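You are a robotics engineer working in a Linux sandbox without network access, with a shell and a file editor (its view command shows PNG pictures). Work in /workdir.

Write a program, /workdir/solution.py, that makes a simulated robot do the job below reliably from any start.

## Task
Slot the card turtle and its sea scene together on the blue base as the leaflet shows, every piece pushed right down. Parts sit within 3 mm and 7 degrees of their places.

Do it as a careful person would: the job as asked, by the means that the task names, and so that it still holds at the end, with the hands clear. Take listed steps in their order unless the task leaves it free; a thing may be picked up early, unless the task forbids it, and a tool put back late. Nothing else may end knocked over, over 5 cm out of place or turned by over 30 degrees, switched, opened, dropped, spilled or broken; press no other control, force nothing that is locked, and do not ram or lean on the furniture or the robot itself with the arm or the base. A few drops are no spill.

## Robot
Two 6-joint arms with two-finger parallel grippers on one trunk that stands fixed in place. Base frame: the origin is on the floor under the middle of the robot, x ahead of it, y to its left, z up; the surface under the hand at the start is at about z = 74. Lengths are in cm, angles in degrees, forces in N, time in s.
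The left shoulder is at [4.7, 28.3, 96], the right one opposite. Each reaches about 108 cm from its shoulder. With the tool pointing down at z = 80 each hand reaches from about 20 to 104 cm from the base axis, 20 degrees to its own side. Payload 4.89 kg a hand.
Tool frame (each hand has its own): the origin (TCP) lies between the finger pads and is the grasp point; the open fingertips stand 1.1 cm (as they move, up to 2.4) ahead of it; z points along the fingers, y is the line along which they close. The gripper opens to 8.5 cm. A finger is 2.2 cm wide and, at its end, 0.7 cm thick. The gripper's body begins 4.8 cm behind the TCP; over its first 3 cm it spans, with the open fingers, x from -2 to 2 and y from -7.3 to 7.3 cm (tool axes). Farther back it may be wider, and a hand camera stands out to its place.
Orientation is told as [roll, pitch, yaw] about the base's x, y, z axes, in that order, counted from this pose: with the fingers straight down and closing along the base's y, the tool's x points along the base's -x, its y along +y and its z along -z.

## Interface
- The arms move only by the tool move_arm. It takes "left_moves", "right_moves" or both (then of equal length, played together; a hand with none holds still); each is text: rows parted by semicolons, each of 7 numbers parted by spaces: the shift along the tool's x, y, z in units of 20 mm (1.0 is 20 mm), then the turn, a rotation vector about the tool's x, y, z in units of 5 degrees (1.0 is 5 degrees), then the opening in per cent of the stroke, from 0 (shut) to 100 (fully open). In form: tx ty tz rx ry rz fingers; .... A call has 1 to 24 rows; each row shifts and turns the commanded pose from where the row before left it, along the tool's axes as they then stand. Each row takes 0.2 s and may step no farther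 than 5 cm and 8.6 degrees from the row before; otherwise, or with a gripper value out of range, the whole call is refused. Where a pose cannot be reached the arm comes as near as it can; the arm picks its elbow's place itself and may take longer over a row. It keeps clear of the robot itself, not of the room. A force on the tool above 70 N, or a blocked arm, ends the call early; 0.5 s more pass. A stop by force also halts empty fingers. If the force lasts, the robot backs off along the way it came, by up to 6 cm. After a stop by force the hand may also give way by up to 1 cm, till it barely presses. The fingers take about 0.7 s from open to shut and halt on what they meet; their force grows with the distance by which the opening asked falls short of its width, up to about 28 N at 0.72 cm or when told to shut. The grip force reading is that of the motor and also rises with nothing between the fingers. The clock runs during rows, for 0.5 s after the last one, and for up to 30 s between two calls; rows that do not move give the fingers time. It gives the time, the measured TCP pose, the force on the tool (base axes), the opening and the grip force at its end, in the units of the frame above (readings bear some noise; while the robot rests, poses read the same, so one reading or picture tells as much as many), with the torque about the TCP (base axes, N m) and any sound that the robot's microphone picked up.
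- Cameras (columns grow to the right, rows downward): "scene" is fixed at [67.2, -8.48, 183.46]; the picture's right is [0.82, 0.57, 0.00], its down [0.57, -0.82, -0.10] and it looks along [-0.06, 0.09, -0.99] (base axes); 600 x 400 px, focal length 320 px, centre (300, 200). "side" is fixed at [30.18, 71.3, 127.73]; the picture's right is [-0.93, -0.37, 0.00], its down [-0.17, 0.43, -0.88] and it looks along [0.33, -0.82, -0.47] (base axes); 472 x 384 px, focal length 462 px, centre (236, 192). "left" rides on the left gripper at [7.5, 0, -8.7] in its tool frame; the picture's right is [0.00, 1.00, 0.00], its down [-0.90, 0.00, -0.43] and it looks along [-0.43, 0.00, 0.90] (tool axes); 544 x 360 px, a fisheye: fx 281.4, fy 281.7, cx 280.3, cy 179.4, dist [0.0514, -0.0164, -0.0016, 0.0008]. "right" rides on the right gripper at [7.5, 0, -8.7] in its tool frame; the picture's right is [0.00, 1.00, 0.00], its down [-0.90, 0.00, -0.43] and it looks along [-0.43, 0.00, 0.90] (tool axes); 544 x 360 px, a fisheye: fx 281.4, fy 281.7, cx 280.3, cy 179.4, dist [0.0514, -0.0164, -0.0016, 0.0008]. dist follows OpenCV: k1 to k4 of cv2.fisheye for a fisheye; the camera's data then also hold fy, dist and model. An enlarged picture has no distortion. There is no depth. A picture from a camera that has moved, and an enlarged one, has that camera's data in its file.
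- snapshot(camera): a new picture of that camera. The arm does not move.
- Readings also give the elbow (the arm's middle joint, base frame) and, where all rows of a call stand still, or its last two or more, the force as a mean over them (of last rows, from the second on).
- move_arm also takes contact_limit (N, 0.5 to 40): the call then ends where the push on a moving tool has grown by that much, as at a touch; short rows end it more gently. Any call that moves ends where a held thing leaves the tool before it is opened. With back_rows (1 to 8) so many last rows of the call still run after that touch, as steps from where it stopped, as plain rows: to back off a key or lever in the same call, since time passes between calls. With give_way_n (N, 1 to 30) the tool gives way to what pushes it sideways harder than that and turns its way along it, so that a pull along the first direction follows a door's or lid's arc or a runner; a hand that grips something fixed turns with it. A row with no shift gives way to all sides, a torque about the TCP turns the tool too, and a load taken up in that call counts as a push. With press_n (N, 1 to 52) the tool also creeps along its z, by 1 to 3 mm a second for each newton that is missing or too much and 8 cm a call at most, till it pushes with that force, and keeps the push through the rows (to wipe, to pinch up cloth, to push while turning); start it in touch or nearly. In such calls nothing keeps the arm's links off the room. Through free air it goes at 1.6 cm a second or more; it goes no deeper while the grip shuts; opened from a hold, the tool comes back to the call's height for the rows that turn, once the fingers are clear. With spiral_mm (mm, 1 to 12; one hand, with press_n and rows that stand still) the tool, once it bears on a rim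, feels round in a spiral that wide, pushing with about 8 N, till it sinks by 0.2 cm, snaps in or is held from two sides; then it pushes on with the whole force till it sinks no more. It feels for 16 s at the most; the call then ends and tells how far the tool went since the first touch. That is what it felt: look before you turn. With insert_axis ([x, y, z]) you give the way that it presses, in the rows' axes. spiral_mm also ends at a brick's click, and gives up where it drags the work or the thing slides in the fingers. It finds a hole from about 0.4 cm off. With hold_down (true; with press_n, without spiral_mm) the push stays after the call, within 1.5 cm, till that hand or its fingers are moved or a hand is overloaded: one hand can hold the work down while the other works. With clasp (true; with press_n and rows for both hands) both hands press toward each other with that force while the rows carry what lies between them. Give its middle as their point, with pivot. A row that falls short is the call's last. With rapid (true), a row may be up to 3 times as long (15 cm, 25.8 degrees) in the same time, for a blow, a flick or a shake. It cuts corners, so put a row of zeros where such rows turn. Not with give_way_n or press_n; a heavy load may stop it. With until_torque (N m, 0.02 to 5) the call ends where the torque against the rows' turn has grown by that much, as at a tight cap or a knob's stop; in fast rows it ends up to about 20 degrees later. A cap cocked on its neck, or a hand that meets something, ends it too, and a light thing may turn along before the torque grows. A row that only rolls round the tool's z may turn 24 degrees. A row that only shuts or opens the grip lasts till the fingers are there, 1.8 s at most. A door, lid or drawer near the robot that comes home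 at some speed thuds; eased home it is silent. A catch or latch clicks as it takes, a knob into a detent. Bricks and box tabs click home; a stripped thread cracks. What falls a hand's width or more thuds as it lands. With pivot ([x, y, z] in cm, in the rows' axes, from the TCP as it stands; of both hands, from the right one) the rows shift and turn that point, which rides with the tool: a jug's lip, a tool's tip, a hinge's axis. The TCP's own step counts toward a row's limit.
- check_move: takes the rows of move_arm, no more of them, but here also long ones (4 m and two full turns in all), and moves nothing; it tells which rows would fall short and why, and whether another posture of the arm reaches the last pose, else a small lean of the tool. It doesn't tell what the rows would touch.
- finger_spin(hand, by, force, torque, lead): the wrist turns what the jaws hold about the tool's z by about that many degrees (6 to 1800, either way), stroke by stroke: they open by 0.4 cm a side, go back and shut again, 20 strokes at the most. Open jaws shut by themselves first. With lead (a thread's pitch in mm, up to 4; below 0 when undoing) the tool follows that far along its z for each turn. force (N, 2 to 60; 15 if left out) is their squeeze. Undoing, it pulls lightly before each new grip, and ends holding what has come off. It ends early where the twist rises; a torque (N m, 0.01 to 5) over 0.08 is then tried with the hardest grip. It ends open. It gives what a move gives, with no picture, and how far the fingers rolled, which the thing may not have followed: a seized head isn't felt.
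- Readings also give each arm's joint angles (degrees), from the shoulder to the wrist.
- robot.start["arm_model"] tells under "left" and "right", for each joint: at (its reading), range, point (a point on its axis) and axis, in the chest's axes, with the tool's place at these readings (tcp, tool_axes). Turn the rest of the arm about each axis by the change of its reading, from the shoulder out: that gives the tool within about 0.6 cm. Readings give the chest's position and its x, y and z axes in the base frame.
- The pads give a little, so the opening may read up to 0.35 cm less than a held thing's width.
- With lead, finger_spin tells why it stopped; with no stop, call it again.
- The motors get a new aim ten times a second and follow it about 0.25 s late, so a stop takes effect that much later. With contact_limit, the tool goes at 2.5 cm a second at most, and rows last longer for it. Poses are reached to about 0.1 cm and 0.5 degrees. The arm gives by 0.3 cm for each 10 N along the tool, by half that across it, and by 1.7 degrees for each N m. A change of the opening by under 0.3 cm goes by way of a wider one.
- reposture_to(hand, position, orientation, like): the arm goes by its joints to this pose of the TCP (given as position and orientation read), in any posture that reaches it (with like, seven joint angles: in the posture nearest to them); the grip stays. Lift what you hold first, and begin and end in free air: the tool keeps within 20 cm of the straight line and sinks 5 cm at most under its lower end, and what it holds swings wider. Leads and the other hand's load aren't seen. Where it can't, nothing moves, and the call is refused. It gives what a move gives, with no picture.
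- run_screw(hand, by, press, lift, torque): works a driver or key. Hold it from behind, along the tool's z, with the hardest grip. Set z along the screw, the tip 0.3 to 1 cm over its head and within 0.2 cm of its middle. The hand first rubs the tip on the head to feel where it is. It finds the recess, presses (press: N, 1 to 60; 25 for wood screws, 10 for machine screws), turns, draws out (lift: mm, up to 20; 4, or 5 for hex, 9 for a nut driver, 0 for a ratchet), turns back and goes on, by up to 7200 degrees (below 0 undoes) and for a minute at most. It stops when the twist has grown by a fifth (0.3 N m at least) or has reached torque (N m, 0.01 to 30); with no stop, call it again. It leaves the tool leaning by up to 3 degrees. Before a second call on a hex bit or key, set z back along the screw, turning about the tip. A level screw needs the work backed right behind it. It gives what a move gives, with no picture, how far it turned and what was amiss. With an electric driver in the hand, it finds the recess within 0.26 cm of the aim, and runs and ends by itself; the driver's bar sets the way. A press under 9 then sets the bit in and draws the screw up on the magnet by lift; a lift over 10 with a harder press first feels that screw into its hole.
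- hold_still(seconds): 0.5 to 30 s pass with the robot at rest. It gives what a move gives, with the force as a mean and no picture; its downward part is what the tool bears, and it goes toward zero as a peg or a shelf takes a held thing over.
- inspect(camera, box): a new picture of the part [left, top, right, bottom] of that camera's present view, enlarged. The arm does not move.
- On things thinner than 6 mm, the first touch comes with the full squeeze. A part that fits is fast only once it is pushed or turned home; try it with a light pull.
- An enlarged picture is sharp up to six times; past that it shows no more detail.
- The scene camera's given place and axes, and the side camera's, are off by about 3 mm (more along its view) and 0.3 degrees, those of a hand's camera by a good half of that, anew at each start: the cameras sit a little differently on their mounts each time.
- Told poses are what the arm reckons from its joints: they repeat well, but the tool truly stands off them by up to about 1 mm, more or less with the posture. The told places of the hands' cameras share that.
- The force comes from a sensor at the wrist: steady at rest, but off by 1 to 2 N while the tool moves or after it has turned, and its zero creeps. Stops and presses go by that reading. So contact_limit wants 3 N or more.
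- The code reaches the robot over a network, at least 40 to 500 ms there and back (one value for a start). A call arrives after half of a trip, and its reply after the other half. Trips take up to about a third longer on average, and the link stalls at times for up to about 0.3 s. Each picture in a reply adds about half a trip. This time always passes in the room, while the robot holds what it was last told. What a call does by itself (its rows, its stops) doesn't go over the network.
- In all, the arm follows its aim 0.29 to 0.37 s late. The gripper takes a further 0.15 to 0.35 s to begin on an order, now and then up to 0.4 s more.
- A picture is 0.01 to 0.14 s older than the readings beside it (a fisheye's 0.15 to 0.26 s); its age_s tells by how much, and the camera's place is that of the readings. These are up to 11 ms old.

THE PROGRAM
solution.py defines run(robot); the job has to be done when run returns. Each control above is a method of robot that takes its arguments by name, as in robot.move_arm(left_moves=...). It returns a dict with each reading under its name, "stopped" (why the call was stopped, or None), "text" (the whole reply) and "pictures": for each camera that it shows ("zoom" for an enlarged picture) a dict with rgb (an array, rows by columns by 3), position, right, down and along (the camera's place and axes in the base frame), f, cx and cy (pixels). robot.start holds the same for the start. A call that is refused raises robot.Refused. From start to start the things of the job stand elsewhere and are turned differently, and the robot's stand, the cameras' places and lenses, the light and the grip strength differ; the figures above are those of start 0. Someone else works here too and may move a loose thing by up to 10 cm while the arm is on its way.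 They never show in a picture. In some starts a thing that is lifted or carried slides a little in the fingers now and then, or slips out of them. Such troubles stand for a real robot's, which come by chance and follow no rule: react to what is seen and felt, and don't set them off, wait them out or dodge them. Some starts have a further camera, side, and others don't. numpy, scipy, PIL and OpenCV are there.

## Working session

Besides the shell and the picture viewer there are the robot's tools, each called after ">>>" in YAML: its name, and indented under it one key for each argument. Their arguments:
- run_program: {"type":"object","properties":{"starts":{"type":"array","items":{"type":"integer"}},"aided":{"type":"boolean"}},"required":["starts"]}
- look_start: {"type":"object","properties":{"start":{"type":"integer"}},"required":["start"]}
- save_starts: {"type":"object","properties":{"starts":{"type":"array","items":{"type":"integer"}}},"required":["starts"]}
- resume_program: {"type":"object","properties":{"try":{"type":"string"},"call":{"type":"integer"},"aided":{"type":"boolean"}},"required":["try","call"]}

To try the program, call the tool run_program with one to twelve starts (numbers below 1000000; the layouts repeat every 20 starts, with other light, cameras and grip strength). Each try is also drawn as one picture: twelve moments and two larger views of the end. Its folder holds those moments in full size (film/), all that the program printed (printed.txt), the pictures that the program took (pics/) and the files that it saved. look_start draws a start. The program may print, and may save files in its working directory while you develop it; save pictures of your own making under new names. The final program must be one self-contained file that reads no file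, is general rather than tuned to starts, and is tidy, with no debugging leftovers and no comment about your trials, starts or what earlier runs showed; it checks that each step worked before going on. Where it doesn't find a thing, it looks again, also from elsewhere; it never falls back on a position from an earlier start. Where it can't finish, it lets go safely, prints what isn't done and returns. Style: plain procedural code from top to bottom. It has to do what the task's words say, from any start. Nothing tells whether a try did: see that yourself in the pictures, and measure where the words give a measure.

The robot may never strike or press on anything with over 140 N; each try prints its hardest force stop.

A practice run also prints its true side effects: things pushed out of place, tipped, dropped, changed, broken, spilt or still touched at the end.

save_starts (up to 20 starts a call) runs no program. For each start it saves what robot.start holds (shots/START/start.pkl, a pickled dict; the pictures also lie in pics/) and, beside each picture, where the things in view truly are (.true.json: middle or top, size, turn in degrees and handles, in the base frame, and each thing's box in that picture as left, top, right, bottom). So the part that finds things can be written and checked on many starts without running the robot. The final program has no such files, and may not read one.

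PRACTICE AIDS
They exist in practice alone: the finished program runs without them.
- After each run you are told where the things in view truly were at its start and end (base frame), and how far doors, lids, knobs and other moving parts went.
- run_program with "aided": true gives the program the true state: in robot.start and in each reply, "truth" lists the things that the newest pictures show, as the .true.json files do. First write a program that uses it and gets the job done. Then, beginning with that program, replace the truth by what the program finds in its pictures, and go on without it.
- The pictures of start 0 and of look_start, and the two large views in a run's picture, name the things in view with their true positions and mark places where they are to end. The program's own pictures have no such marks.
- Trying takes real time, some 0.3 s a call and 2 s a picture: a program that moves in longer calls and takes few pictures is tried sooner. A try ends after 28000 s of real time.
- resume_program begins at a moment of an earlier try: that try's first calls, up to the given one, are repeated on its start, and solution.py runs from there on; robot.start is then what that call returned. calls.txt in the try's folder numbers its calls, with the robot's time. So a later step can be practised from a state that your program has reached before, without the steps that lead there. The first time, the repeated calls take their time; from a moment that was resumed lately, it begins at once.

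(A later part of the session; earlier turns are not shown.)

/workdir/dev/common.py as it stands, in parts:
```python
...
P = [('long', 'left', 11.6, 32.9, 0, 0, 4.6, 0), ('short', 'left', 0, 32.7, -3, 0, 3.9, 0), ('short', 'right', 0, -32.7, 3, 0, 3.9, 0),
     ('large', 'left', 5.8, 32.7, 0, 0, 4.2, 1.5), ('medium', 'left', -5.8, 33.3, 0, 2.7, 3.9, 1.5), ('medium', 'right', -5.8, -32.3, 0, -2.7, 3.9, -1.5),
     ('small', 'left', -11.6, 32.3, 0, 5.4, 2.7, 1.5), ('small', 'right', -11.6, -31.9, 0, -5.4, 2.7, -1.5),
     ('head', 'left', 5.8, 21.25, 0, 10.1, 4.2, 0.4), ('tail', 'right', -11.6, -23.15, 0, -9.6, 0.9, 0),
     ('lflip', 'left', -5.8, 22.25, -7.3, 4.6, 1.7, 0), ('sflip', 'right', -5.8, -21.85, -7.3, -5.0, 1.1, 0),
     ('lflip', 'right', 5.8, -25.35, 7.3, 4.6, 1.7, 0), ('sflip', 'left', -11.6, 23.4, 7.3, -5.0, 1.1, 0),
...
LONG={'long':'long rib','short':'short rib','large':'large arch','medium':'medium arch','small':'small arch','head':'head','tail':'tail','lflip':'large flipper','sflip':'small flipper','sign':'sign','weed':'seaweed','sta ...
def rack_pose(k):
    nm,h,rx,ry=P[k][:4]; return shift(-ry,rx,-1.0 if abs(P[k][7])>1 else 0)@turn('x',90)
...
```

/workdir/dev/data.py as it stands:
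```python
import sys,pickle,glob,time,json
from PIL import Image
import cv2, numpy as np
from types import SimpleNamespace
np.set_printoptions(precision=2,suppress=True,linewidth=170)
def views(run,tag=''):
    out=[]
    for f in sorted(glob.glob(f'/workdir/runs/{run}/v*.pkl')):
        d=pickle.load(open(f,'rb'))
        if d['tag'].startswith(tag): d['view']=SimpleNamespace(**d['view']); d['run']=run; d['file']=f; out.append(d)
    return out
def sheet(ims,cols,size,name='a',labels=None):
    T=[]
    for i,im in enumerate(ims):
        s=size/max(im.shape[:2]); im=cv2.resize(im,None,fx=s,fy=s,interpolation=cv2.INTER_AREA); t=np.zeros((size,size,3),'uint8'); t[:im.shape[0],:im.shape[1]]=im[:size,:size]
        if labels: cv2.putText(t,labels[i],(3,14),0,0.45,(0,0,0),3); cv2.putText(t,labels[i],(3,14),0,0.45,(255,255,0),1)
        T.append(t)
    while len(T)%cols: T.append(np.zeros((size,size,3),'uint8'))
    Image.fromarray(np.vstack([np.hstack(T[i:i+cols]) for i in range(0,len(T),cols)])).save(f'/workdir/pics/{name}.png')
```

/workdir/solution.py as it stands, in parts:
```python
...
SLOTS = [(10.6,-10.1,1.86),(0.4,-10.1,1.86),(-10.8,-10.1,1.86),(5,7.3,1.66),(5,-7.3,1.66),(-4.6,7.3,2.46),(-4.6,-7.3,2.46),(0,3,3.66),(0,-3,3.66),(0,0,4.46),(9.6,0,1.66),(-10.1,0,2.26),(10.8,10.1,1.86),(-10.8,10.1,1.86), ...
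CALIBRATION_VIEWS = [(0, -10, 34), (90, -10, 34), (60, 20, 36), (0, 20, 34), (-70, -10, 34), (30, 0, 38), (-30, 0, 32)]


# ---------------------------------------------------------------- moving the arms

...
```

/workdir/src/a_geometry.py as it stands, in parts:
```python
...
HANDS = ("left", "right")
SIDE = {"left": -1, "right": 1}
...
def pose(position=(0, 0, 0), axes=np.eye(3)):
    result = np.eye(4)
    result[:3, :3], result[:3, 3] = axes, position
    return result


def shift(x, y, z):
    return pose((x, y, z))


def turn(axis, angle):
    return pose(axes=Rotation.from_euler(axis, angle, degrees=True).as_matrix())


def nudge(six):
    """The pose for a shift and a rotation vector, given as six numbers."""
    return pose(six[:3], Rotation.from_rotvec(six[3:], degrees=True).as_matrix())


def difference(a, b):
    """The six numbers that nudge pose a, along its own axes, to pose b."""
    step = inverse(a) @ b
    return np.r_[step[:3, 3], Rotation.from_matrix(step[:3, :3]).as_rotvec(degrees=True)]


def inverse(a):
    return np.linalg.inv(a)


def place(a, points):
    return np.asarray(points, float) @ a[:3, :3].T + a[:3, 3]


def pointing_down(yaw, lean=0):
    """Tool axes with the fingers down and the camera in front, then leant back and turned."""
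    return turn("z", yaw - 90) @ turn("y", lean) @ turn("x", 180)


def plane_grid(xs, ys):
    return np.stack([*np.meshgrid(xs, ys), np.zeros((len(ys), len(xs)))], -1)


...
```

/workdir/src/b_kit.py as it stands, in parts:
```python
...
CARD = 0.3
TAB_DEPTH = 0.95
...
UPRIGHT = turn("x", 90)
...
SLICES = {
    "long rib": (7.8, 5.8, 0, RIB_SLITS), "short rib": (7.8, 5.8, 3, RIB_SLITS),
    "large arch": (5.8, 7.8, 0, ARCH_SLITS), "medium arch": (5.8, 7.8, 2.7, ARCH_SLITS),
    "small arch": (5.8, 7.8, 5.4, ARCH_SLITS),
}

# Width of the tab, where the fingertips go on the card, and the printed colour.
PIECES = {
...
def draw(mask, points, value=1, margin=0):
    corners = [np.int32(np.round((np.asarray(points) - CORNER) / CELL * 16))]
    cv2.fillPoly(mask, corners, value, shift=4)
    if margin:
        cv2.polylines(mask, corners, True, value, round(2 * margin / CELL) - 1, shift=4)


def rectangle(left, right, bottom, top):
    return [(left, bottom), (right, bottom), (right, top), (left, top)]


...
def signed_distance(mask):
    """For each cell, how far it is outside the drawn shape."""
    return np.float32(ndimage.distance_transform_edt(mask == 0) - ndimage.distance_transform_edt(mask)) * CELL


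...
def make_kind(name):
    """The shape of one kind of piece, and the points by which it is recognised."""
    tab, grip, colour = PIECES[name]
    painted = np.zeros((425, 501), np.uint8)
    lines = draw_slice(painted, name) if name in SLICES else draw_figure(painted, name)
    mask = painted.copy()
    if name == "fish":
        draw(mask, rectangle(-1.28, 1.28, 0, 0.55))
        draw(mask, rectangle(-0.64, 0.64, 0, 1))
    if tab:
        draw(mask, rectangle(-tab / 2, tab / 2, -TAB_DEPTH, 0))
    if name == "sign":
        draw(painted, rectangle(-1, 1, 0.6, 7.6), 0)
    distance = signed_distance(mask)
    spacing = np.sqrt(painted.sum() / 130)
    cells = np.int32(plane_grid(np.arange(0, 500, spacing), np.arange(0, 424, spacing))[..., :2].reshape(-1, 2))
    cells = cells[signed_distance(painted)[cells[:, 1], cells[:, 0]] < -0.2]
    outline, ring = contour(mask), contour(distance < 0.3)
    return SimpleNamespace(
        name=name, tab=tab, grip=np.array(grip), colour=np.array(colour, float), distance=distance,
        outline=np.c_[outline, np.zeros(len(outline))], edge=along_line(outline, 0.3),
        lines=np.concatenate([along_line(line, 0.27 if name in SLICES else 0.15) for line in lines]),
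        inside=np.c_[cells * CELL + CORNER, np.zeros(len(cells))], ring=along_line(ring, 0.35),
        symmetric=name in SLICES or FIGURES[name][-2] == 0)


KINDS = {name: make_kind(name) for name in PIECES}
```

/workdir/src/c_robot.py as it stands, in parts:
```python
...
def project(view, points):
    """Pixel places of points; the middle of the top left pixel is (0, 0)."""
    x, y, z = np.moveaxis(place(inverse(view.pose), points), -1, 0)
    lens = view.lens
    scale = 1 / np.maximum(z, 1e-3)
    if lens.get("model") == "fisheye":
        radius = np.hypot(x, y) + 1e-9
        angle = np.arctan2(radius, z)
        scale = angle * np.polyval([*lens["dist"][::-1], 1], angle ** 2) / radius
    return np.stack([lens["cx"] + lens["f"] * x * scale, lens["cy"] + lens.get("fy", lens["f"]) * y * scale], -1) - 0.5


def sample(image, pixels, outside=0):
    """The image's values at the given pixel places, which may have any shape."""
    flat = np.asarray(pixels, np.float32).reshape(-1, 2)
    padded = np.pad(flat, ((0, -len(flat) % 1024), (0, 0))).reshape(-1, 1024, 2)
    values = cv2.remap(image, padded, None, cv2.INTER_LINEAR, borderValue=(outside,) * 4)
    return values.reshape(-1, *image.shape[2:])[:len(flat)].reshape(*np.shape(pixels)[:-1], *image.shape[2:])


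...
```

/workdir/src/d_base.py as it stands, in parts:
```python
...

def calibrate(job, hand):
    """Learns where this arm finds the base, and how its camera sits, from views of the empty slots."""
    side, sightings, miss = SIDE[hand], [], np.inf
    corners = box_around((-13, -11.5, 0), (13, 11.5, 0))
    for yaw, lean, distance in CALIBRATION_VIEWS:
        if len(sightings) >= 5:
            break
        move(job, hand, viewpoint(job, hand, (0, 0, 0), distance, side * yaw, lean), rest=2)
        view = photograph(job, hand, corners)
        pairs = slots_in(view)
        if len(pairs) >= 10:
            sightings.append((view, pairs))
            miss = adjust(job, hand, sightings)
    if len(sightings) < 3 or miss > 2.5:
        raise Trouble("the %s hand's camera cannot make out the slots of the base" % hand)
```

View /workdir/pics/a.png

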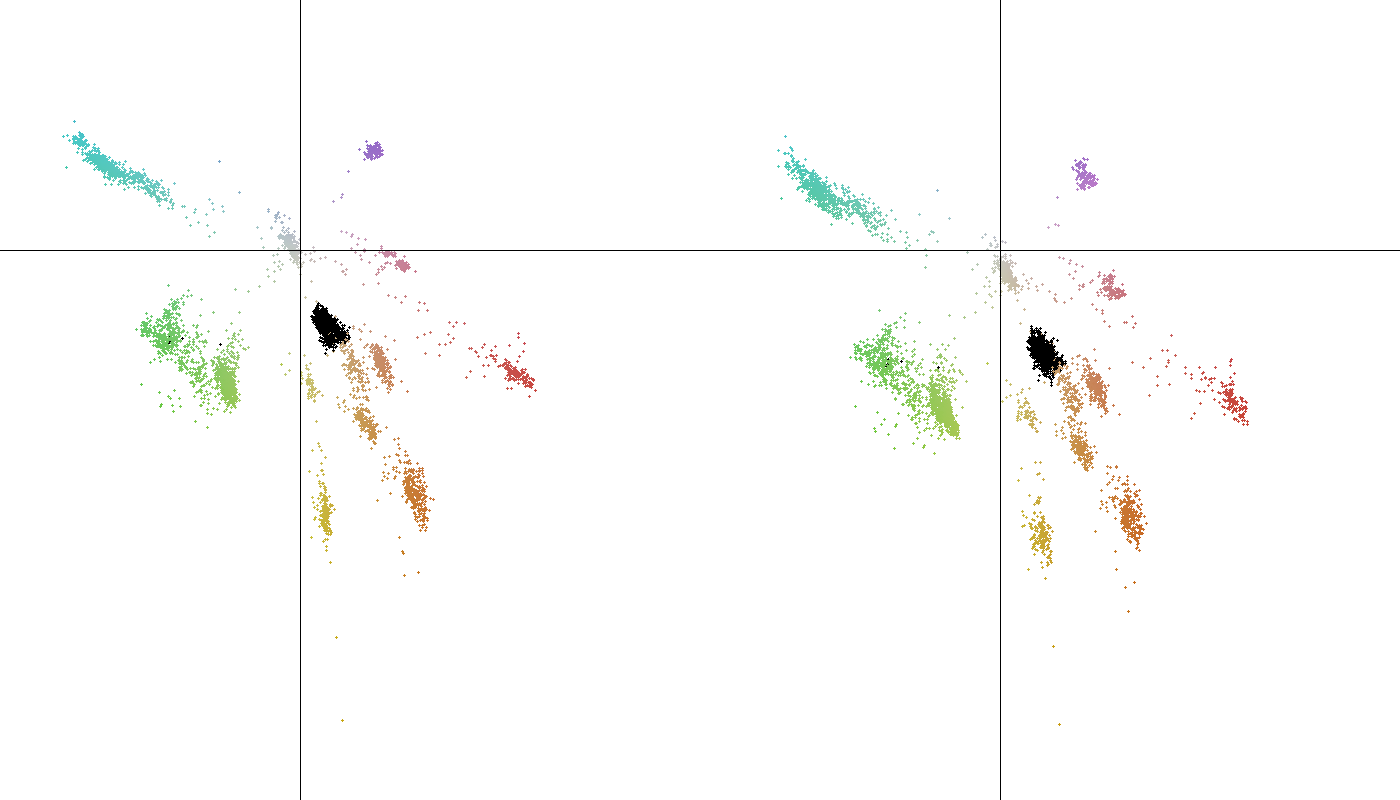

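```bash
cd /workdir; python - <<'E'
import re
s=open('src/b_kit.py').read()
old=s[s.index('# Width of the tab, where'):s.index('SLOTS = ')]
new='''# Width of the tab, where on the card the fingertips go, and its colour.
PIECES = {
    "long rib": (4.4, (0, 3.4), "teal"),
    "short rib": (3.6, (0, 2.9), "green"),
    "large arch": (0, (1.5, 3.5), "yellow"),
    "medium arch": (0, (1.5, 3.5), "orange"),
    "small arch": (0, (1.5, 3.0), "brown"),
    "head": (2.2, (-0.3, 2.7), "lime"),
    "tail": (1.6, (0, 0.6), "lime"),
    "large flipper": (2.4, (0, 0.9), "lime"),
    "small flipper": (1.6, (0, 0.7), "lime"),
    "sign": (2.2, (0, 7.8), "white"),
    "seaweed": (1.8, (0, 5.8), "teal"),
    "starfish": (1.8, (0, 0.9), "red"),
    "coral": (1.8, (0, 0.9), "pink"),
    "fish": (1.8, (0, 0.9), "purple"),
}
'''
s=s.replace(old,new).replace("colour=np.array(colour, float)","colour=colour")
s=s.replace('''    if name == "sign":
        draw(painted, rectangle(-1, 1, 0.6, 7.6), 0)
''','''    if name == "sign":
        draw(painted, rectangle(-1, 1, 0.6, 7.6), 0)
    for hexagon in lines if name in SLICES else []:
        draw(painted, hexagon, 0)
    if tab and name != "fish":
        draw(painted, rectangle(-tab / 2, tab / 2, -TAB_DEPTH, 0.3))
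''').replace("spacing = np.sqrt(painted.sum() / 130)","core = signed_distance(painted) < -0.15\n    spacing = np.sqrt(core.sum() / 110)").replace("cells[signed_distance(painted)[cells[:, 1], cells[:, 0]] < -0.2]","cells[core[cells[:, 1], cells[:, 0]]]")
s=s.replace("        symmetric=","        middle=np.r_[(outline.min(0) + outline.max(0)) / 2, 0],\n        symmetric=")
open('src/b_kit.py','w').write(s)
s=open('src/d_base.py').read()
s=s.replace("def calibrate(",'''CALIBRATION_VIEWS = [(0, -10, 34), (90, -10, 34), (60, 20, 36), (0, 20, 34), (-70, -10, 34), (30, 0, 38), (-30, 0, 32)]


def calibrate(''')
open('src/d_base.py','w').write(s)
E
cat > src/e_vision.py <<'E'


# ---------------------------------------------------------------- recognising the pieces

BASE_BLUE = (92, 152, 198)  # every picture is balanced so that the base has this colour
# Hues as (log red/green, log blue/yellow). Paler prints on a piece count as no colour in particular.
HUES = [
    ("teal", -0.82, 0.37), ("green", -0.57, -0.33), ("lime", -0.29, -0.54), ("lime", -0.31, -0.38),
    ("yellow", 0.1, -1.05), ("orange", 0.45, -0.97), ("brown", 0.34, -0.45), ("red", 0.87, -0.5),
    ("pink", 0.4, -0.04), ("purple", 0.29, 0.4), ("white", -0.02, 0), ("wood", 0.11, -0.3), ("wood", 0.17, -0.42),
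    ("blue", -0.47, 0.48), ("blue", -0.6, 0.58), ("pale", -0.55, 0.22), ("pale", -0.43, -0.5), ("pale", 0.04, -0.6),
    ("pale", 0.26, -0.68), ("pale", 0.22, -0.5), ("pale", -0.7, 0.8),
]
COLOURS = ["dark"] + [hue[0] for hue in HUES]


def analyse(view, balance):
    """Adds to the view the colour of each pixel and a map of its thin dark lines."""
    level = np.log(cv2.GaussianBlur(np.float32(view.rgb), (0, 0), 0.9) * np.float32(balance) + 8)
    a, b = level[..., 0] - level[..., 1], level[..., 2] - level[..., :2].mean(-1)
    view.colour = 1 + np.argmin([(a - x) ** 2 + 0.5 * (b - y) ** 2 for _, x, y in HUES], 0)
    view.colour[(level.max(-1) < 3.7) | (has_colour(view, "white") & (level.mean(-1) < 4.75))] = 0
    grey = np.log(cv2.GaussianBlur(np.float32(view.rgb).max(-1), (0, 0), 0.7) + 8)
    darker = cv2.morphologyEx(grey, cv2.MORPH_BLACKHAT, cv2.getStructuringElement(cv2.MORPH_ELLIPSE, (7, 7)))
    view.lines = np.maximum(darker - 0.03, 0)


def has_colour(view, *names):
    return np.isin(COLOURS, names)[view.colour]


def silhouette(view, piece):
    """The pixels that a piece covers, with a little to spare."""
    mask = np.zeros(view.rgb.shape[:2], np.uint8)
    for face in (-CARD / 2, CARD / 2):
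        corners = [np.int32(np.clip(project(view, place(piece.pose, piece.kind.outline + (0, 0, face))), -9000, 9000))]
        cv2.fillPoly(mask, corners, 1)
        cv2.polylines(mask, corners, True, 1, 7)
    return mask > 0


def evidence(view, kind, others):
    """Maps, from blurred to sharp, of what speaks for the piece at each pixel.

    The layers are: its colour (+1) against the background (-1), its colour alone, and its printed lines.
    What the other known pieces cover counts neither way.
    """
    own = has_colour(view, kind.colour)
    background = has_colour(view, "wood", "blue", "white") & ~own
    near = cv2.dilate(np.uint8(own), np.ones((9, 9))) > 0
    lines = view.lines * near
    lines = np.minimum(lines / max(0.08, np.percentile(lines[near], 97) if near.any() else 0), 1.2)
    for piece in others:
        covered = silhouette(view, piece)
        background &= ~covered
        if piece.kind.colour == kind.colour or (piece.kind.colour, kind.colour) == ("green", "lime"):
            own &= ~covered
            lines = np.where(covered, lines / 2, lines)
    layers = np.float32(np.dstack([own * 1.0 - background, own, lines]))
    return [cv2.GaussianBlur(layers, (0, 0), blur) * np.float32([1, 1, gain]) for blur, gain in ((4, 2), (2, 1.5), (0.8, 1))]


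def match(views, maps, sharpness, kind, poses, floor=-np.inf):
    """For each of the poses, how well the piece's colour and its lines agree with the views."""
    points = np.float32(np.r_[kind.inside, kind.ring, kind.lines])
    parts = np.cumsum([len(kind.inside), len(kind.ring)])
    poses = np.float32(poses)
    where = points @ poses[:, :3, :3].transpose(0, 2, 1) + poses[:, None, :3, 3]
    shown = where[..., 2] > floor
    total = np.zeros((2, len(poses)))
    for view, layers in zip(views, maps):
        sight = view.pose[:3, 3] - where[:, :parts[0]].mean(1)
        facing = (sight * poses[:, :3, 2]).sum(1) / np.linalg.norm(sight, axis=1)
        face = np.float32(np.sign(facing) * CARD / 2)[:, None, None] * poses[:, None, :3, 2]
        seen = sample(layers[sharpness], project(view, where + face)) * shown[..., None]
        inside, ring, lines = np.split(seen, parts, 1)
        total += np.abs(facing) * [inside[..., 0].mean(1) - ring[..., 1].mean(1), lines[..., 2].mean(1)]
    return total / len(views)


def nudges(sixes):
    result = np.tile(np.eye(4), (len(sixes), 1, 1))
    result[:, :3, 3] = sixes[:, :3]
    result[:, :3, :3] = Rotation.from_rotvec(sixes[:, 3:], degrees=True).as_matrix()
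    return result


def fit(views, maps, kind, guess, spread, pivot=(0, 0, 0), floor=-np.inf, rounds=(4, 4, 6), count=160):
    """The pose near the guess that agrees best with the views, and its agreement.

    The spread tells how far off the guess may be along and about the piece's own axes at the pivot.
    """
    random = np.random.default_rng(0)
    before, after = guess @ shift(*pivot), shift(*-np.asarray(pivot, float))
    mean, scatter = np.zeros(6), np.eye(6)
    for sharpness in np.repeat([0, 1, 2], rounds):
        tries = np.r_[[mean], random.multivariate_normal(mean, scatter, count)]
        colour, lines = match(views, maps, sharpness, kind, before @ nudges(tries * spread) @ after, floor)
        best = tries[np.argsort(0.001 * (tries ** 2).sum(1) - colour - 1.5 * lines)[:count // 8]]
        scatter = 0.25 * scatter + 0.75 * (best - mean).T @ (best - mean) / len(best)
        mean = best.mean(0)
    result = before @ nudge(mean * spread) @ after
    colour, lines = match(views, maps, 2, kind, result[None], floor)[:, 0]
    return SimpleNamespace(kind=kind, pose=result, colour=colour, lines=lines, score=colour + 1.5 * lines)
E
python - <<'E'
s=open('/workdir/src/c_robot.py').read()
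s=s.replace('''    x, y, z = np.moveaxis(place(inverse(view.pose), points), -1, 0)
    lens = view.lens
''','''    lens, to_camera = view.lens, np.float32(inverse(view.pose))
    x, y, z = np.moveaxis(np.asarray(points) @ to_camera[:3, :3].T + to_camera[:3, 3], -1, 0)
''')
open('/workdir/src/c_robot.py','w').write(s)
E
cat >> dev/common.py <<'E'
def balanced(run):
    A=views(run)
    for h in HANDS:
        c=np.mean([np.median(sample(d['view'].rgb,project(d['view'],plane_grid(np.arange(-10,10,1.),np.arange(-9,9,1.)))).reshape(-1,3),0) for d in A if d['tag']=='cal' and d['hand']==h],0)
        for d in A:
            if d['hand']==h: d['balance']=np.array(BASE_BLUE)/c
    return A
def overlay(view,kind,T,im=None,col=(255,0,255)):
    im=view.rgb.copy() if im is None else im; side=np.sign(place(inverse(T),view.pose[:3,3])[2])*0.15
    for p in project(view,place(T,kind.lines+(0,0,side))): cv2.circle(im,(int(p[0]*16),int(p[1]*16)),12,col,-1,cv2.LINE_AA,4)
    cv2.polylines(im,[np.int32(project(view,place(T,kind.outline+(0,0,side)))*16)],True,(0,0,255),1,cv2.LINE_AA,4); return im
def target_pose(k):
    nm,h,rx,ry,px,py,tip,off=P[k]; return shift(-py,px,0)@turn('z',90*(abs(off)>1))@UPRIGHT
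PAL=dict(dark=(0,0,0),teal=(0,150,150),green=(0,110,0),lime=(150,230,60),yellow=(240,220,0),orange=(255,130,0),brown=(120,50,20),red=(255,0,0),pink=(255,130,200),purple=(130,0,220),white=(230,230,230),wood=(200,180,140),blue=(110,170,230),pale=(128,128,128))
def labelled(view): return np.uint8([PAL[c] for c in COLOURS])[view.colour]
E
cat > dev/t_fit.py <<'E'
exec(open('/workdir/dev/common.py').read())
np.set_printoptions(precision=2,suppress=True)
tab={}; ims=[]; t0=time.time(); n=0
for s in (5,6,7,8,10):
    for d in balanced(f'011_start{s}'):
        t=d['tag'].split(); v=d['view']
        if t[0]!=sys.argv[1]: continue
        k=int(t[1]); nm,h,rx,ry,px,py,tip,off=P[k]; kind=KINDS[LONG[nm]]; T=rack_pose(k); analyse(v,d['balance']); n+=1
        others=[SimpleNamespace(kind=KINDS[LONG[P[j][0]]],pose=target_pose(j) if j<k else rack_pose(j)) for j in range(20) if j!=k]
        if t[0]=='look':
            f=fit([v],[evidence(v,kind,others)],kind,T@shift(0.3,0,-0.3),(0.4,0,0.4,0,1,0),floor=0)
        elif t[0]=='obs':
            T=d['tool'][h]@inverse(shift(-ry-off,rx,tip+2.4)@pointing_down(90*SIDE[h]))@T
            f=fit([v],[evidence(v,kind,others)],kind,T,(0.4,0.8,0,0,0,6),pivot=(-off,tip+1,0))
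        else:
            T=target_pose(k); f=fit([v],[evidence(v,kind,others)],kind,T,(0.2,0.4,0,2,0,2),floor=0)
        e=difference(T,f.pose); tab.setdefault((k,nm),[]).append(' '.join('%5.2f'%x for x in e[[0,2] if t[0]=='look' else [0,1]])+(' %4.1f'%e[3] if t[0]=='set' else '')+' %4.1f (%.2f %.2f)'%(e[4 if t[0]=='look' else 5],f.colour,f.lines))
        if s==int(sys.argv[2]): ims.append(overlay(v,kind,f.pose)[::-1,::-1]); ims.append(labelled(v)[::-1,::-1])
for k in sorted(tab): print('%2d %-6s'%k,' | '.join(tab[k]))
print((time.time()-t0)/n); sheet(ims,8,220)
E
python dev/t_fit.py look 5; python dev/t_fit.py obs 5
```

```text
 0 long    0.08 -0.05 -0.0 (0.40 0.25) |  0.04  0.01 -0.0 (0.43 0.26) |  0.05 -0.01  0.0 (0.43 0.20) |  0.09 -0.07  0.0 (0.44 0.26) |  0.02 -0.02  0.0 (0.45 0.27)
 1 short   0.06 -0.07 -0.0 (0.49 0.25) |  0.02  0.00 -0.1 (0.48 0.25) |  0.05  0.03 -0.1 (0.49 0.17) |  0.05 -0.05 -0.0 (0.47 0.24) |  0.03  0.01 -0.1 (0.49 0.25)
 2 short   0.02  0.00  0.0 (0.45 0.20) |  0.04 -0.03 -0.1 (0.44 0.23) |  0.06  0.02  0.0 (0.48 0.21) |  0.04  0.02 -0.1 (0.49 0.21) |  0.03  0.01 -0.0 (0.49 0.17)
 3 large   0.05 -0.06 -0.0 (0.43 0.32) |  0.03  0.05 -0.1 (0.43 0.31) |  0.07  0.05 -0.0 (0.43 0.29) |  0.08 -0.06 -0.0 (0.44 0.32) |  0.04  0.01  0.0 (0.44 0.33)
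 4 medium  0.04 -0.04  0.0 (0.44 0.30) |  0.03  0.04 -0.0 (0.45 0.30) |  0.05  0.04 -0.0 (0.45 0.30) |  0.06 -0.08 -0.0 (0.46 0.31) |  0.00 -0.01  0.0 (0.46 0.31)
 5 medium  0.01  0.01 -0.1 (0.45 0.27) |  0.04  0.02  0.0 (0.46 0.32) |  0.07  0.03 -0.0 (0.46 0.30) |  0.04  0.06 -0.0 (0.46 0.30) |  0.04  0.00 -0.0 (0.46 0.29)
 6 small   0.03 -0.02  0.1 (0.41 0.29) |  0.05  0.02 -0.0 (0.41 0.30) |  0.06  0.05 -0.0 (0.41 0.23) |  0.04 -0.05 -0.1 (0.41 0.30) | -0.00 -0.03 -0.1 (0.41 0.31)
 7 small   0.01  0.02 -0.1 (0.40 0.26) |  0.03  0.03  0.1 (0.41 0.30) |  0.04  0.01 -0.0 (0.41 0.26) |  0.02  0.05 -0.0 (0.41 0.27) |  0.04 -0.01 -0.1 (0.41 0.26)
 8 head    0.12 -0.04  0.2 (0.48 0.40) |  0.09 -0.01  0.0 (0.49 0.42) |  0.11  0.01 -0.1 (0.48 0.41) |  0.10 -0.06  0.1 (0.49 0.41) |  0.09 -0.04 -0.0 (0.49 0.40)
 9 tail    0.08 -0.03 -0.6 (0.43 0.39) |  0.06 -0.02 -0.2 (0.44 0.40) |  0.09 -0.02 -0.2 (0.44 0.40) |  0.07  0.02 -0.3 (0.47 0.39) |  0.08 -0.02 -0.3 (0.44 0.40)
10 lflip   0.09 -0.07  0.0 (0.48 0.39) |  0.06 -0.03 -0.1 (0.48 0.41) |  0.06  0.02 -0.0 (0.48 0.43) |  0.08 -0.06 -0.0 (0.49 0.46) |  0.08 -0.04 -0.0 (0.48 0.42)
11 sflip   0.07 -0.03 -0.5 (0.46 0.38) |  0.08 -0.02 -0.4 (0.46 0.39) |  0.08  0.01 -0.4 (0.46 0.39) |  0.09  0.05 -0.5 (0.46 0.39) |  0.09 -0.04 -0.3 (0.47 0.40)
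12 lflip  -0.01 -0.04  0.0 (0.49 0.40) | -0.02 -0.02  0.1 (0.49 0.42) | -0.00 -0.00  0.1 (0.49 0.42) |  0.02  0.06  0.0 (0.49 0.42) | -0.04 -0.02  0.0 (0.49 0.42)
13 sflip   0.02 -0.08 -0.6 (0.46 0.38) |  0.06  0.02 -0.2 (0.47 0.40) |  0.05 -0.02 -0.3 (0.46 0.39) |  0.01 -0.04 -0.3 (0.46 0.40) |  0.01 -0.01 -0.7 (0.46 0.37)
14 sign    0.06 -0.23 -0.1 (0.08 0.42) |  0.03 -0.24  0.1 (0.09 0.43) |  0.10 -0.18  0.0 (0.10 0.44) |  0.09 -0.15 -0.0 (0.09 0.41) |  0.05 -0.23  0.0 (0.08 0.44)
15 weed    0.05 -0.02 -0.8 (0.34 0.31) |  0.00 -0.01 -0.8 (0.39 0.32) |  0.08 -0.01 -0.1 (0.33 0.34) |  0.09 -0.03 -0.9 (0.38 0.32) |  0.03 -0.03 -0.9 (0.39 0.32)
16 weed    0.03 -0.03 -0.9 (0.37 0.31) |  0.02  0.01 -0.6 (0.34 0.33) |  0.06 -0.01 -0.8 (0.36 0.32) |  0.08  0.08 -0.3 (0.33 0.34) |  0.06  0.02 -0.8 (0.37 0.32)
17 star    0.11 -0.04 -0.0 (0.39 0.45) |  0.05  0.01 -0.0 (0.43 0.45) |  0.10  0.06 -0.1 (0.44 0.42) |  0.09 -0.04 -0.3 (0.27 0.35) |  0.09  0.00 -0.0 (0.43 0.43)
18 coral   0.08 -0.01 -0.1 (0.47 0.36) |  0.05  0.01  0.1 (0.47 0.36) |  0.06  0.03  0.1 (0.47 0.37) |  0.07  0.08 -0.1 (0.47 0.36) |  0.03  0.00 -0.1 (0.47 0.37)
19 fish    0.04 -0.00 -0.0 (0.53 0.43) |  0.04 -0.00  0.1 (0.54 0.44) |  0.05 -0.00  0.1 (0.55 0.44) |  0.07  0.06  0.1 (0.54 0.43) |  0.04  0.01  0.1 (0.54 0.43)
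0.12016713619232178
 0 long    0.12 -0.07  0.1 (0.65 0.34) |  0.03 -0.48 -0.1 (0.65 0.36) |  0.01 -0.02  0.0 (0.65 0.36) |  0.11  0.01  0.1 (0.64 0.35) |  0.05 -0.06  0.2 (0.65 0.34)
 1 short   0.06 -0.51  0.1 (0.68 0.32) |  0.01 -0.01  0.1 (0.68 0.36) |  0.01 -1.29  0.1 (0.68 0.37) |  0.02 -0.01  0.2 (0.68 0.33)
 2 short  -0.05  0.01  0.1 (0.44 0.30) | -0.09 -0.00 -0.2 (0.43 0.29) |  0.12 -0.15  0.1 (0.41 0.23) |  0.11 -0.06  0.1 (0.40 0.30) | -0.00 -0.01  0.1 (0.41 0.29)
 3 large  -0.44 -0.45 -3.8 (0.80 0.65) |  0.07 -0.03  0.4 (0.81 0.67) |  0.17 -0.10  0.5 (0.80 0.65) |  0.01 -0.00  0.1 (0.79 0.67)
 4 medium -0.03  0.16  0.1 (0.77 0.61) | -0.68 -0.97 -7.0 (0.79 0.58) |  0.17  0.08  0.3 (0.80 0.62) |  0.08  0.05 -0.0 (0.80 0.63)
 5 medium -0.02  0.02  0.2 (0.77 0.63) |  0.10 -0.09  0.2 (0.78 0.60) |  0.24 -0.10  0.7 (0.78 0.57) |  0.16 -0.02  0.5 (0.79 0.61) | -0.12 -0.03 -0.1 (0.79 0.63)
 6 small   0.02 -0.13  0.4 (0.73 0.70) | -0.01 -0.05  0.4 (0.70 0.72) |  0.18  0.01  0.3 (0.73 0.68) |  0.05 -0.01  0.1 (0.73 0.68)
 7 small   0.03 -0.21  2.3 (0.71 0.70) |  0.07 -0.09  0.2 (0.70 0.68) |  0.16  0.02  0.5 (0.69 0.69) | -0.15 -0.02 -0.1 (0.72 0.71)
 8 head    0.05  0.08  0.1 (0.45 0.43) |  0.14  0.13  0.3 (0.33 0.36) |  0.11  0.05  0.7 (0.46 0.45)
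 9 tail   -0.03  0.08 -0.4 (0.14 0.33) |  0.06  0.02  0.6 (0.10 0.29) |  0.14 -0.10  0.6 (0.12 0.27) |  0.07 -0.14  0.4 (0.18 0.24) |  0.07  0.14  0.0 (0.15 0.31)
10 lflip   0.05 -0.02  0.1 (0.31 0.37) |  0.03 -0.16  0.1 (0.31 0.39) |  0.05  0.10  0.2 (0.29 0.39) | -0.01  0.10 -0.1 (0.30 0.36) |  0.05  0.07  0.2 (0.29 0.37)
11 sflip   0.02  0.13 -0.5 (0.18 0.30) |  0.23 -0.09 -0.3 (0.15 0.30) |  0.10 -0.08 -0.5 (0.17 0.22) |  0.10  0.03  0.0 (0.23 0.26)
12 lflip  -0.06  0.10 -0.0 (0.45 0.46) | -0.07 -0.05  0.2 (0.44 0.46) |  0.08 -0.11 -0.2 (0.42 0.41) | -0.01  0.03  0.1 (0.43 0.39) | -0.05  0.11  0.2 (0.43 0.40)
13 sflip   0.02 -0.00  0.3 (0.36 0.39) |  0.07 -0.01 -0.0 (0.36 0.39) |  0.00 -0.03 -0.1 (0.37 0.41) |  0.02  0.07  0.3 (0.35 0.37) |  0.07  0.04 -0.0 (0.37 0.38)
14 sign   -0.03 -1.81  0.1 (0.14 0.50) |  0.05 -0.19 -0.1 (0.14 0.47) |  0.06 -0.15 -0.1 (0.10 0.47) |  0.20 -0.21  0.3 (0.08 0.46) | -0.02 -0.14  0.0 (0.06 0.46)
15 weed    0.04  0.00  0.3 (0.47 0.40) | -0.03 -0.01  0.0 (0.47 0.40) | -0.01  0.00  0.2 (0.47 0.41) |  0.16  0.09  0.1 (0.47 0.41) | -1.14  0.22 -10.0 (0.46 0.38)
16 weed    0.04  0.14  0.2 (0.47 0.39) | -0.04  0.04 -0.2 (0.48 0.39) |  0.09 -0.04  0.2 (0.47 0.39) |  0.14 -0.02 -0.1 (0.48 0.37) |  0.04  0.15  0.1 (0.47 0.39)
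17 star    0.04 -0.02  0.2 (0.37 0.36) |  0.01  0.00  0.1 (0.35 0.35) |  0.05 -1.11 -0.2 (0.51 0.44) |  0.08  0.09  0.1 (0.38 0.35)
18 coral  -0.10  0.09 -0.7 (0.21 0.27) |  0.02  0.14  0.0 (0.44 0.28) |  0.25 -0.15  0.3 (0.44 0.26) |  0.13 -0.04 -0.4 (0.42 0.27) |  0.08  0.07  0.3 (0.44 0.28)
19 fish    0.10  0.03 -0.2 (0.05 0.24) |  0.04  0.03 -0.1 (0.10 0.24) | -0.06  0.07 -0.3 (0.07 0.29)
0.1076304457160864
```

```bash
cd /workdir; python dev/t_fit.py set 10
```

```text
 0 long    0.13 -0.07 -0.2 -0.0 (0.59 0.32) |  0.04 -0.06 -0.2  0.0 (0.59 0.35) |  0.06  0.02 -0.2  0.1 (0.62 0.32) |  0.07  0.00 -0.2  0.0 (0.62 0.32) |  0.05  0.00  0.3  0.0 (0.62 0.30)
 1 short   0.06 -0.08 -0.6  0.2 (0.61 0.37) | -0.01 -0.12 -0.5  0.1 (0.61 0.41) |  0.03 -0.05 -0.5  0.2 (0.61 0.39) |  0.08 -0.06 -0.5  0.2 (0.61 0.36)
 2 short   0.01 -0.04 -0.4 -0.1 (0.12 0.12) | -0.03 -0.00  0.2 -0.0 (0.12 0.11) | -0.12  0.06  1.7 -0.2 (0.12 0.09) | -0.13  0.06  1.2 -0.6 (0.14 0.09) | -0.06  0.01 -0.1 -0.2 (0.12 0.12)
 3 large  -0.16  2.86 -7.9 14.4 (0.63 0.20) |  0.07 -0.06 -0.4  0.0 (0.34 0.39) |  0.11 -0.01 -0.2  0.0 (0.38 0.39) |  0.08 -0.09 -0.4  0.1 (0.30 0.39)
 4 medium  0.00 -0.03  0.7  0.2 (0.18 0.13) |  0.50 -0.25 -0.5 -0.7 (-0.00 0.03) |  0.09 -0.00  0.2  0.2 (0.21 0.14) |  0.11 -0.03  0.1  0.1 (0.16 0.13)
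 5 medium  0.21 -0.21  2.2 -0.8 (0.01 0.01) | -0.20 -0.46  4.2 -2.3 (0.36 0.08) | -0.09 -0.08  0.2 -0.0 (0.03 0.03) | -0.05 -0.07  0.2 -0.4 (0.16 0.11) |  0.03 -0.07  0.5 -0.2 (0.03 0.04)
 6 small   0.22 -0.20 -2.9  9.9 (0.10 0.04) |  0.01 -0.05 -0.9 -0.1 (-0.00 0.02) |  0.02  0.08 -0.8  4.7 (0.11 0.03) |  0.26 -0.17 -2.8  8.4 (0.11 0.03)
 7 small   0.58 -0.44 -0.6 -4.0 (0.00 0.06) | -0.00 -0.96 -1.8  0.3 (0.00 0.00) | -0.02  0.25 -3.2  1.4 (0.08 0.03) |  0.62 -0.23 -3.0 -3.6 (0.00 0.04)
 8 head    0.09 -0.01 -0.9  1.2 (0.57 0.55) | -0.23 -0.06 -2.2 -3.1 (0.15 0.23) |  0.13  0.06 -0.5  0.9 (0.57 0.53)
 9 tail    0.00  0.05 -1.4 -0.3 (0.57 0.63) |  0.08  0.00 -1.1 -0.2 (0.57 0.59) |  0.09 -0.10 -1.8 -0.6 (0.53 0.59) |  0.03 -0.09 -1.9 -0.7 (0.54 0.48) |  0.04  0.06 -1.6 -0.6 (0.58 0.61)
10 lflip   0.09 -0.03 -1.3 -0.2 (0.58 0.57) |  0.04 -0.04 -1.3 -0.4 (0.58 0.59) | -0.03  0.01 -1.1 -0.3 (0.57 0.60) | -0.02  0.02 -1.1 -0.3 (0.58 0.57) |  0.05  0.02 -1.0 -0.2 (0.56 0.57)
11 sflip   0.06  0.02 -1.6 -0.8 (0.57 0.63) |  0.18 -0.12 -1.4 -0.6 (0.52 0.60) | -0.00 -0.07 -1.5 -0.4 (0.52 0.50) |  0.04  0.03 -1.5 -0.7 (0.56 0.61)
12 lflip   0.07  0.00 -1.0 -0.2 (0.60 0.57) |  0.03 -0.02 -1.1 -0.2 (0.58 0.59) |  0.11 -0.12 -0.7 -0.2 (0.58 0.58) |  0.09 -0.08 -1.2 -0.4 (0.59 0.55) | -0.02  0.00 -0.9 -0.2 (0.59 0.57)
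13 sflip  -0.02  0.01 -1.8 -1.1 (0.58 0.63) | -0.00 -0.02 -1.7 -1.3 (0.58 0.59) | -0.00 -0.07 -2.1 -1.3 (0.54 0.63) | -0.10 -0.04 -2.1 -1.4 (0.55 0.61) | -0.00 -0.00 -2.0 -1.3 (0.58 0.59)
14 sign   -0.04 -0.08 -0.5  0.2 (0.20 0.55) | -0.04 -0.10 -1.6  0.1 (0.30 0.52) |  0.01 -0.19  1.5  0.0 (0.19 0.48) |  0.09 -0.19  0.8  0.0 (0.16 0.48) |  0.28 -3.19 -2.7  5.2 (0.29 0.12)
15 weed    0.13 -0.01 -0.2  0.3 (0.49 0.44) |  0.02 -0.03 -0.5  0.5 (0.48 0.45) |  0.02 -0.02 -0.5  0.5 (0.48 0.44) |  0.07  0.02 -0.3  0.3 (0.48 0.45) | -2.07  1.16 -5.3 -7.2 (0.55 0.27)
16 weed    0.08  0.01 -0.4 -0.3 (0.48 0.45) | -0.01  0.01 -0.5 -0.4 (0.50 0.44) |  0.09 -0.08 -0.8 -0.4 (0.49 0.45) |  0.09 -0.11 -0.5 -0.4 (0.51 0.44) |  0.08  0.02 -0.2 -0.2 (0.50 0.44)
17 star    0.09 -0.03 -0.3  0.2 (0.51 0.55) |  0.01 -0.06 -0.5  0.2 (0.50 0.53) | -0.01 -0.05 -0.4  0.3 (0.50 0.54) |  0.13  0.02 -0.3  0.2 (0.54 0.54)
18 coral   0.04 -0.02 -0.5 -0.3 (0.58 0.43) |  0.13 -0.04 -0.2 -0.0 (0.57 0.46) |  0.16 -0.12 -0.2 -0.0 (0.53 0.45) |  0.05 -0.10 -0.5 -0.2 (0.53 0.46) |  0.09  0.04 -0.3 -0.2 (0.57 0.47)
19 fish    0.11 -0.15 -1.6 -0.2 (0.63 0.49) |  0.04 -0.17 -1.5  0.1 (0.64 0.49) |  0.02  0.02 -1.3 -0.1 (0.64 0.52)
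0.1373772326480137
```

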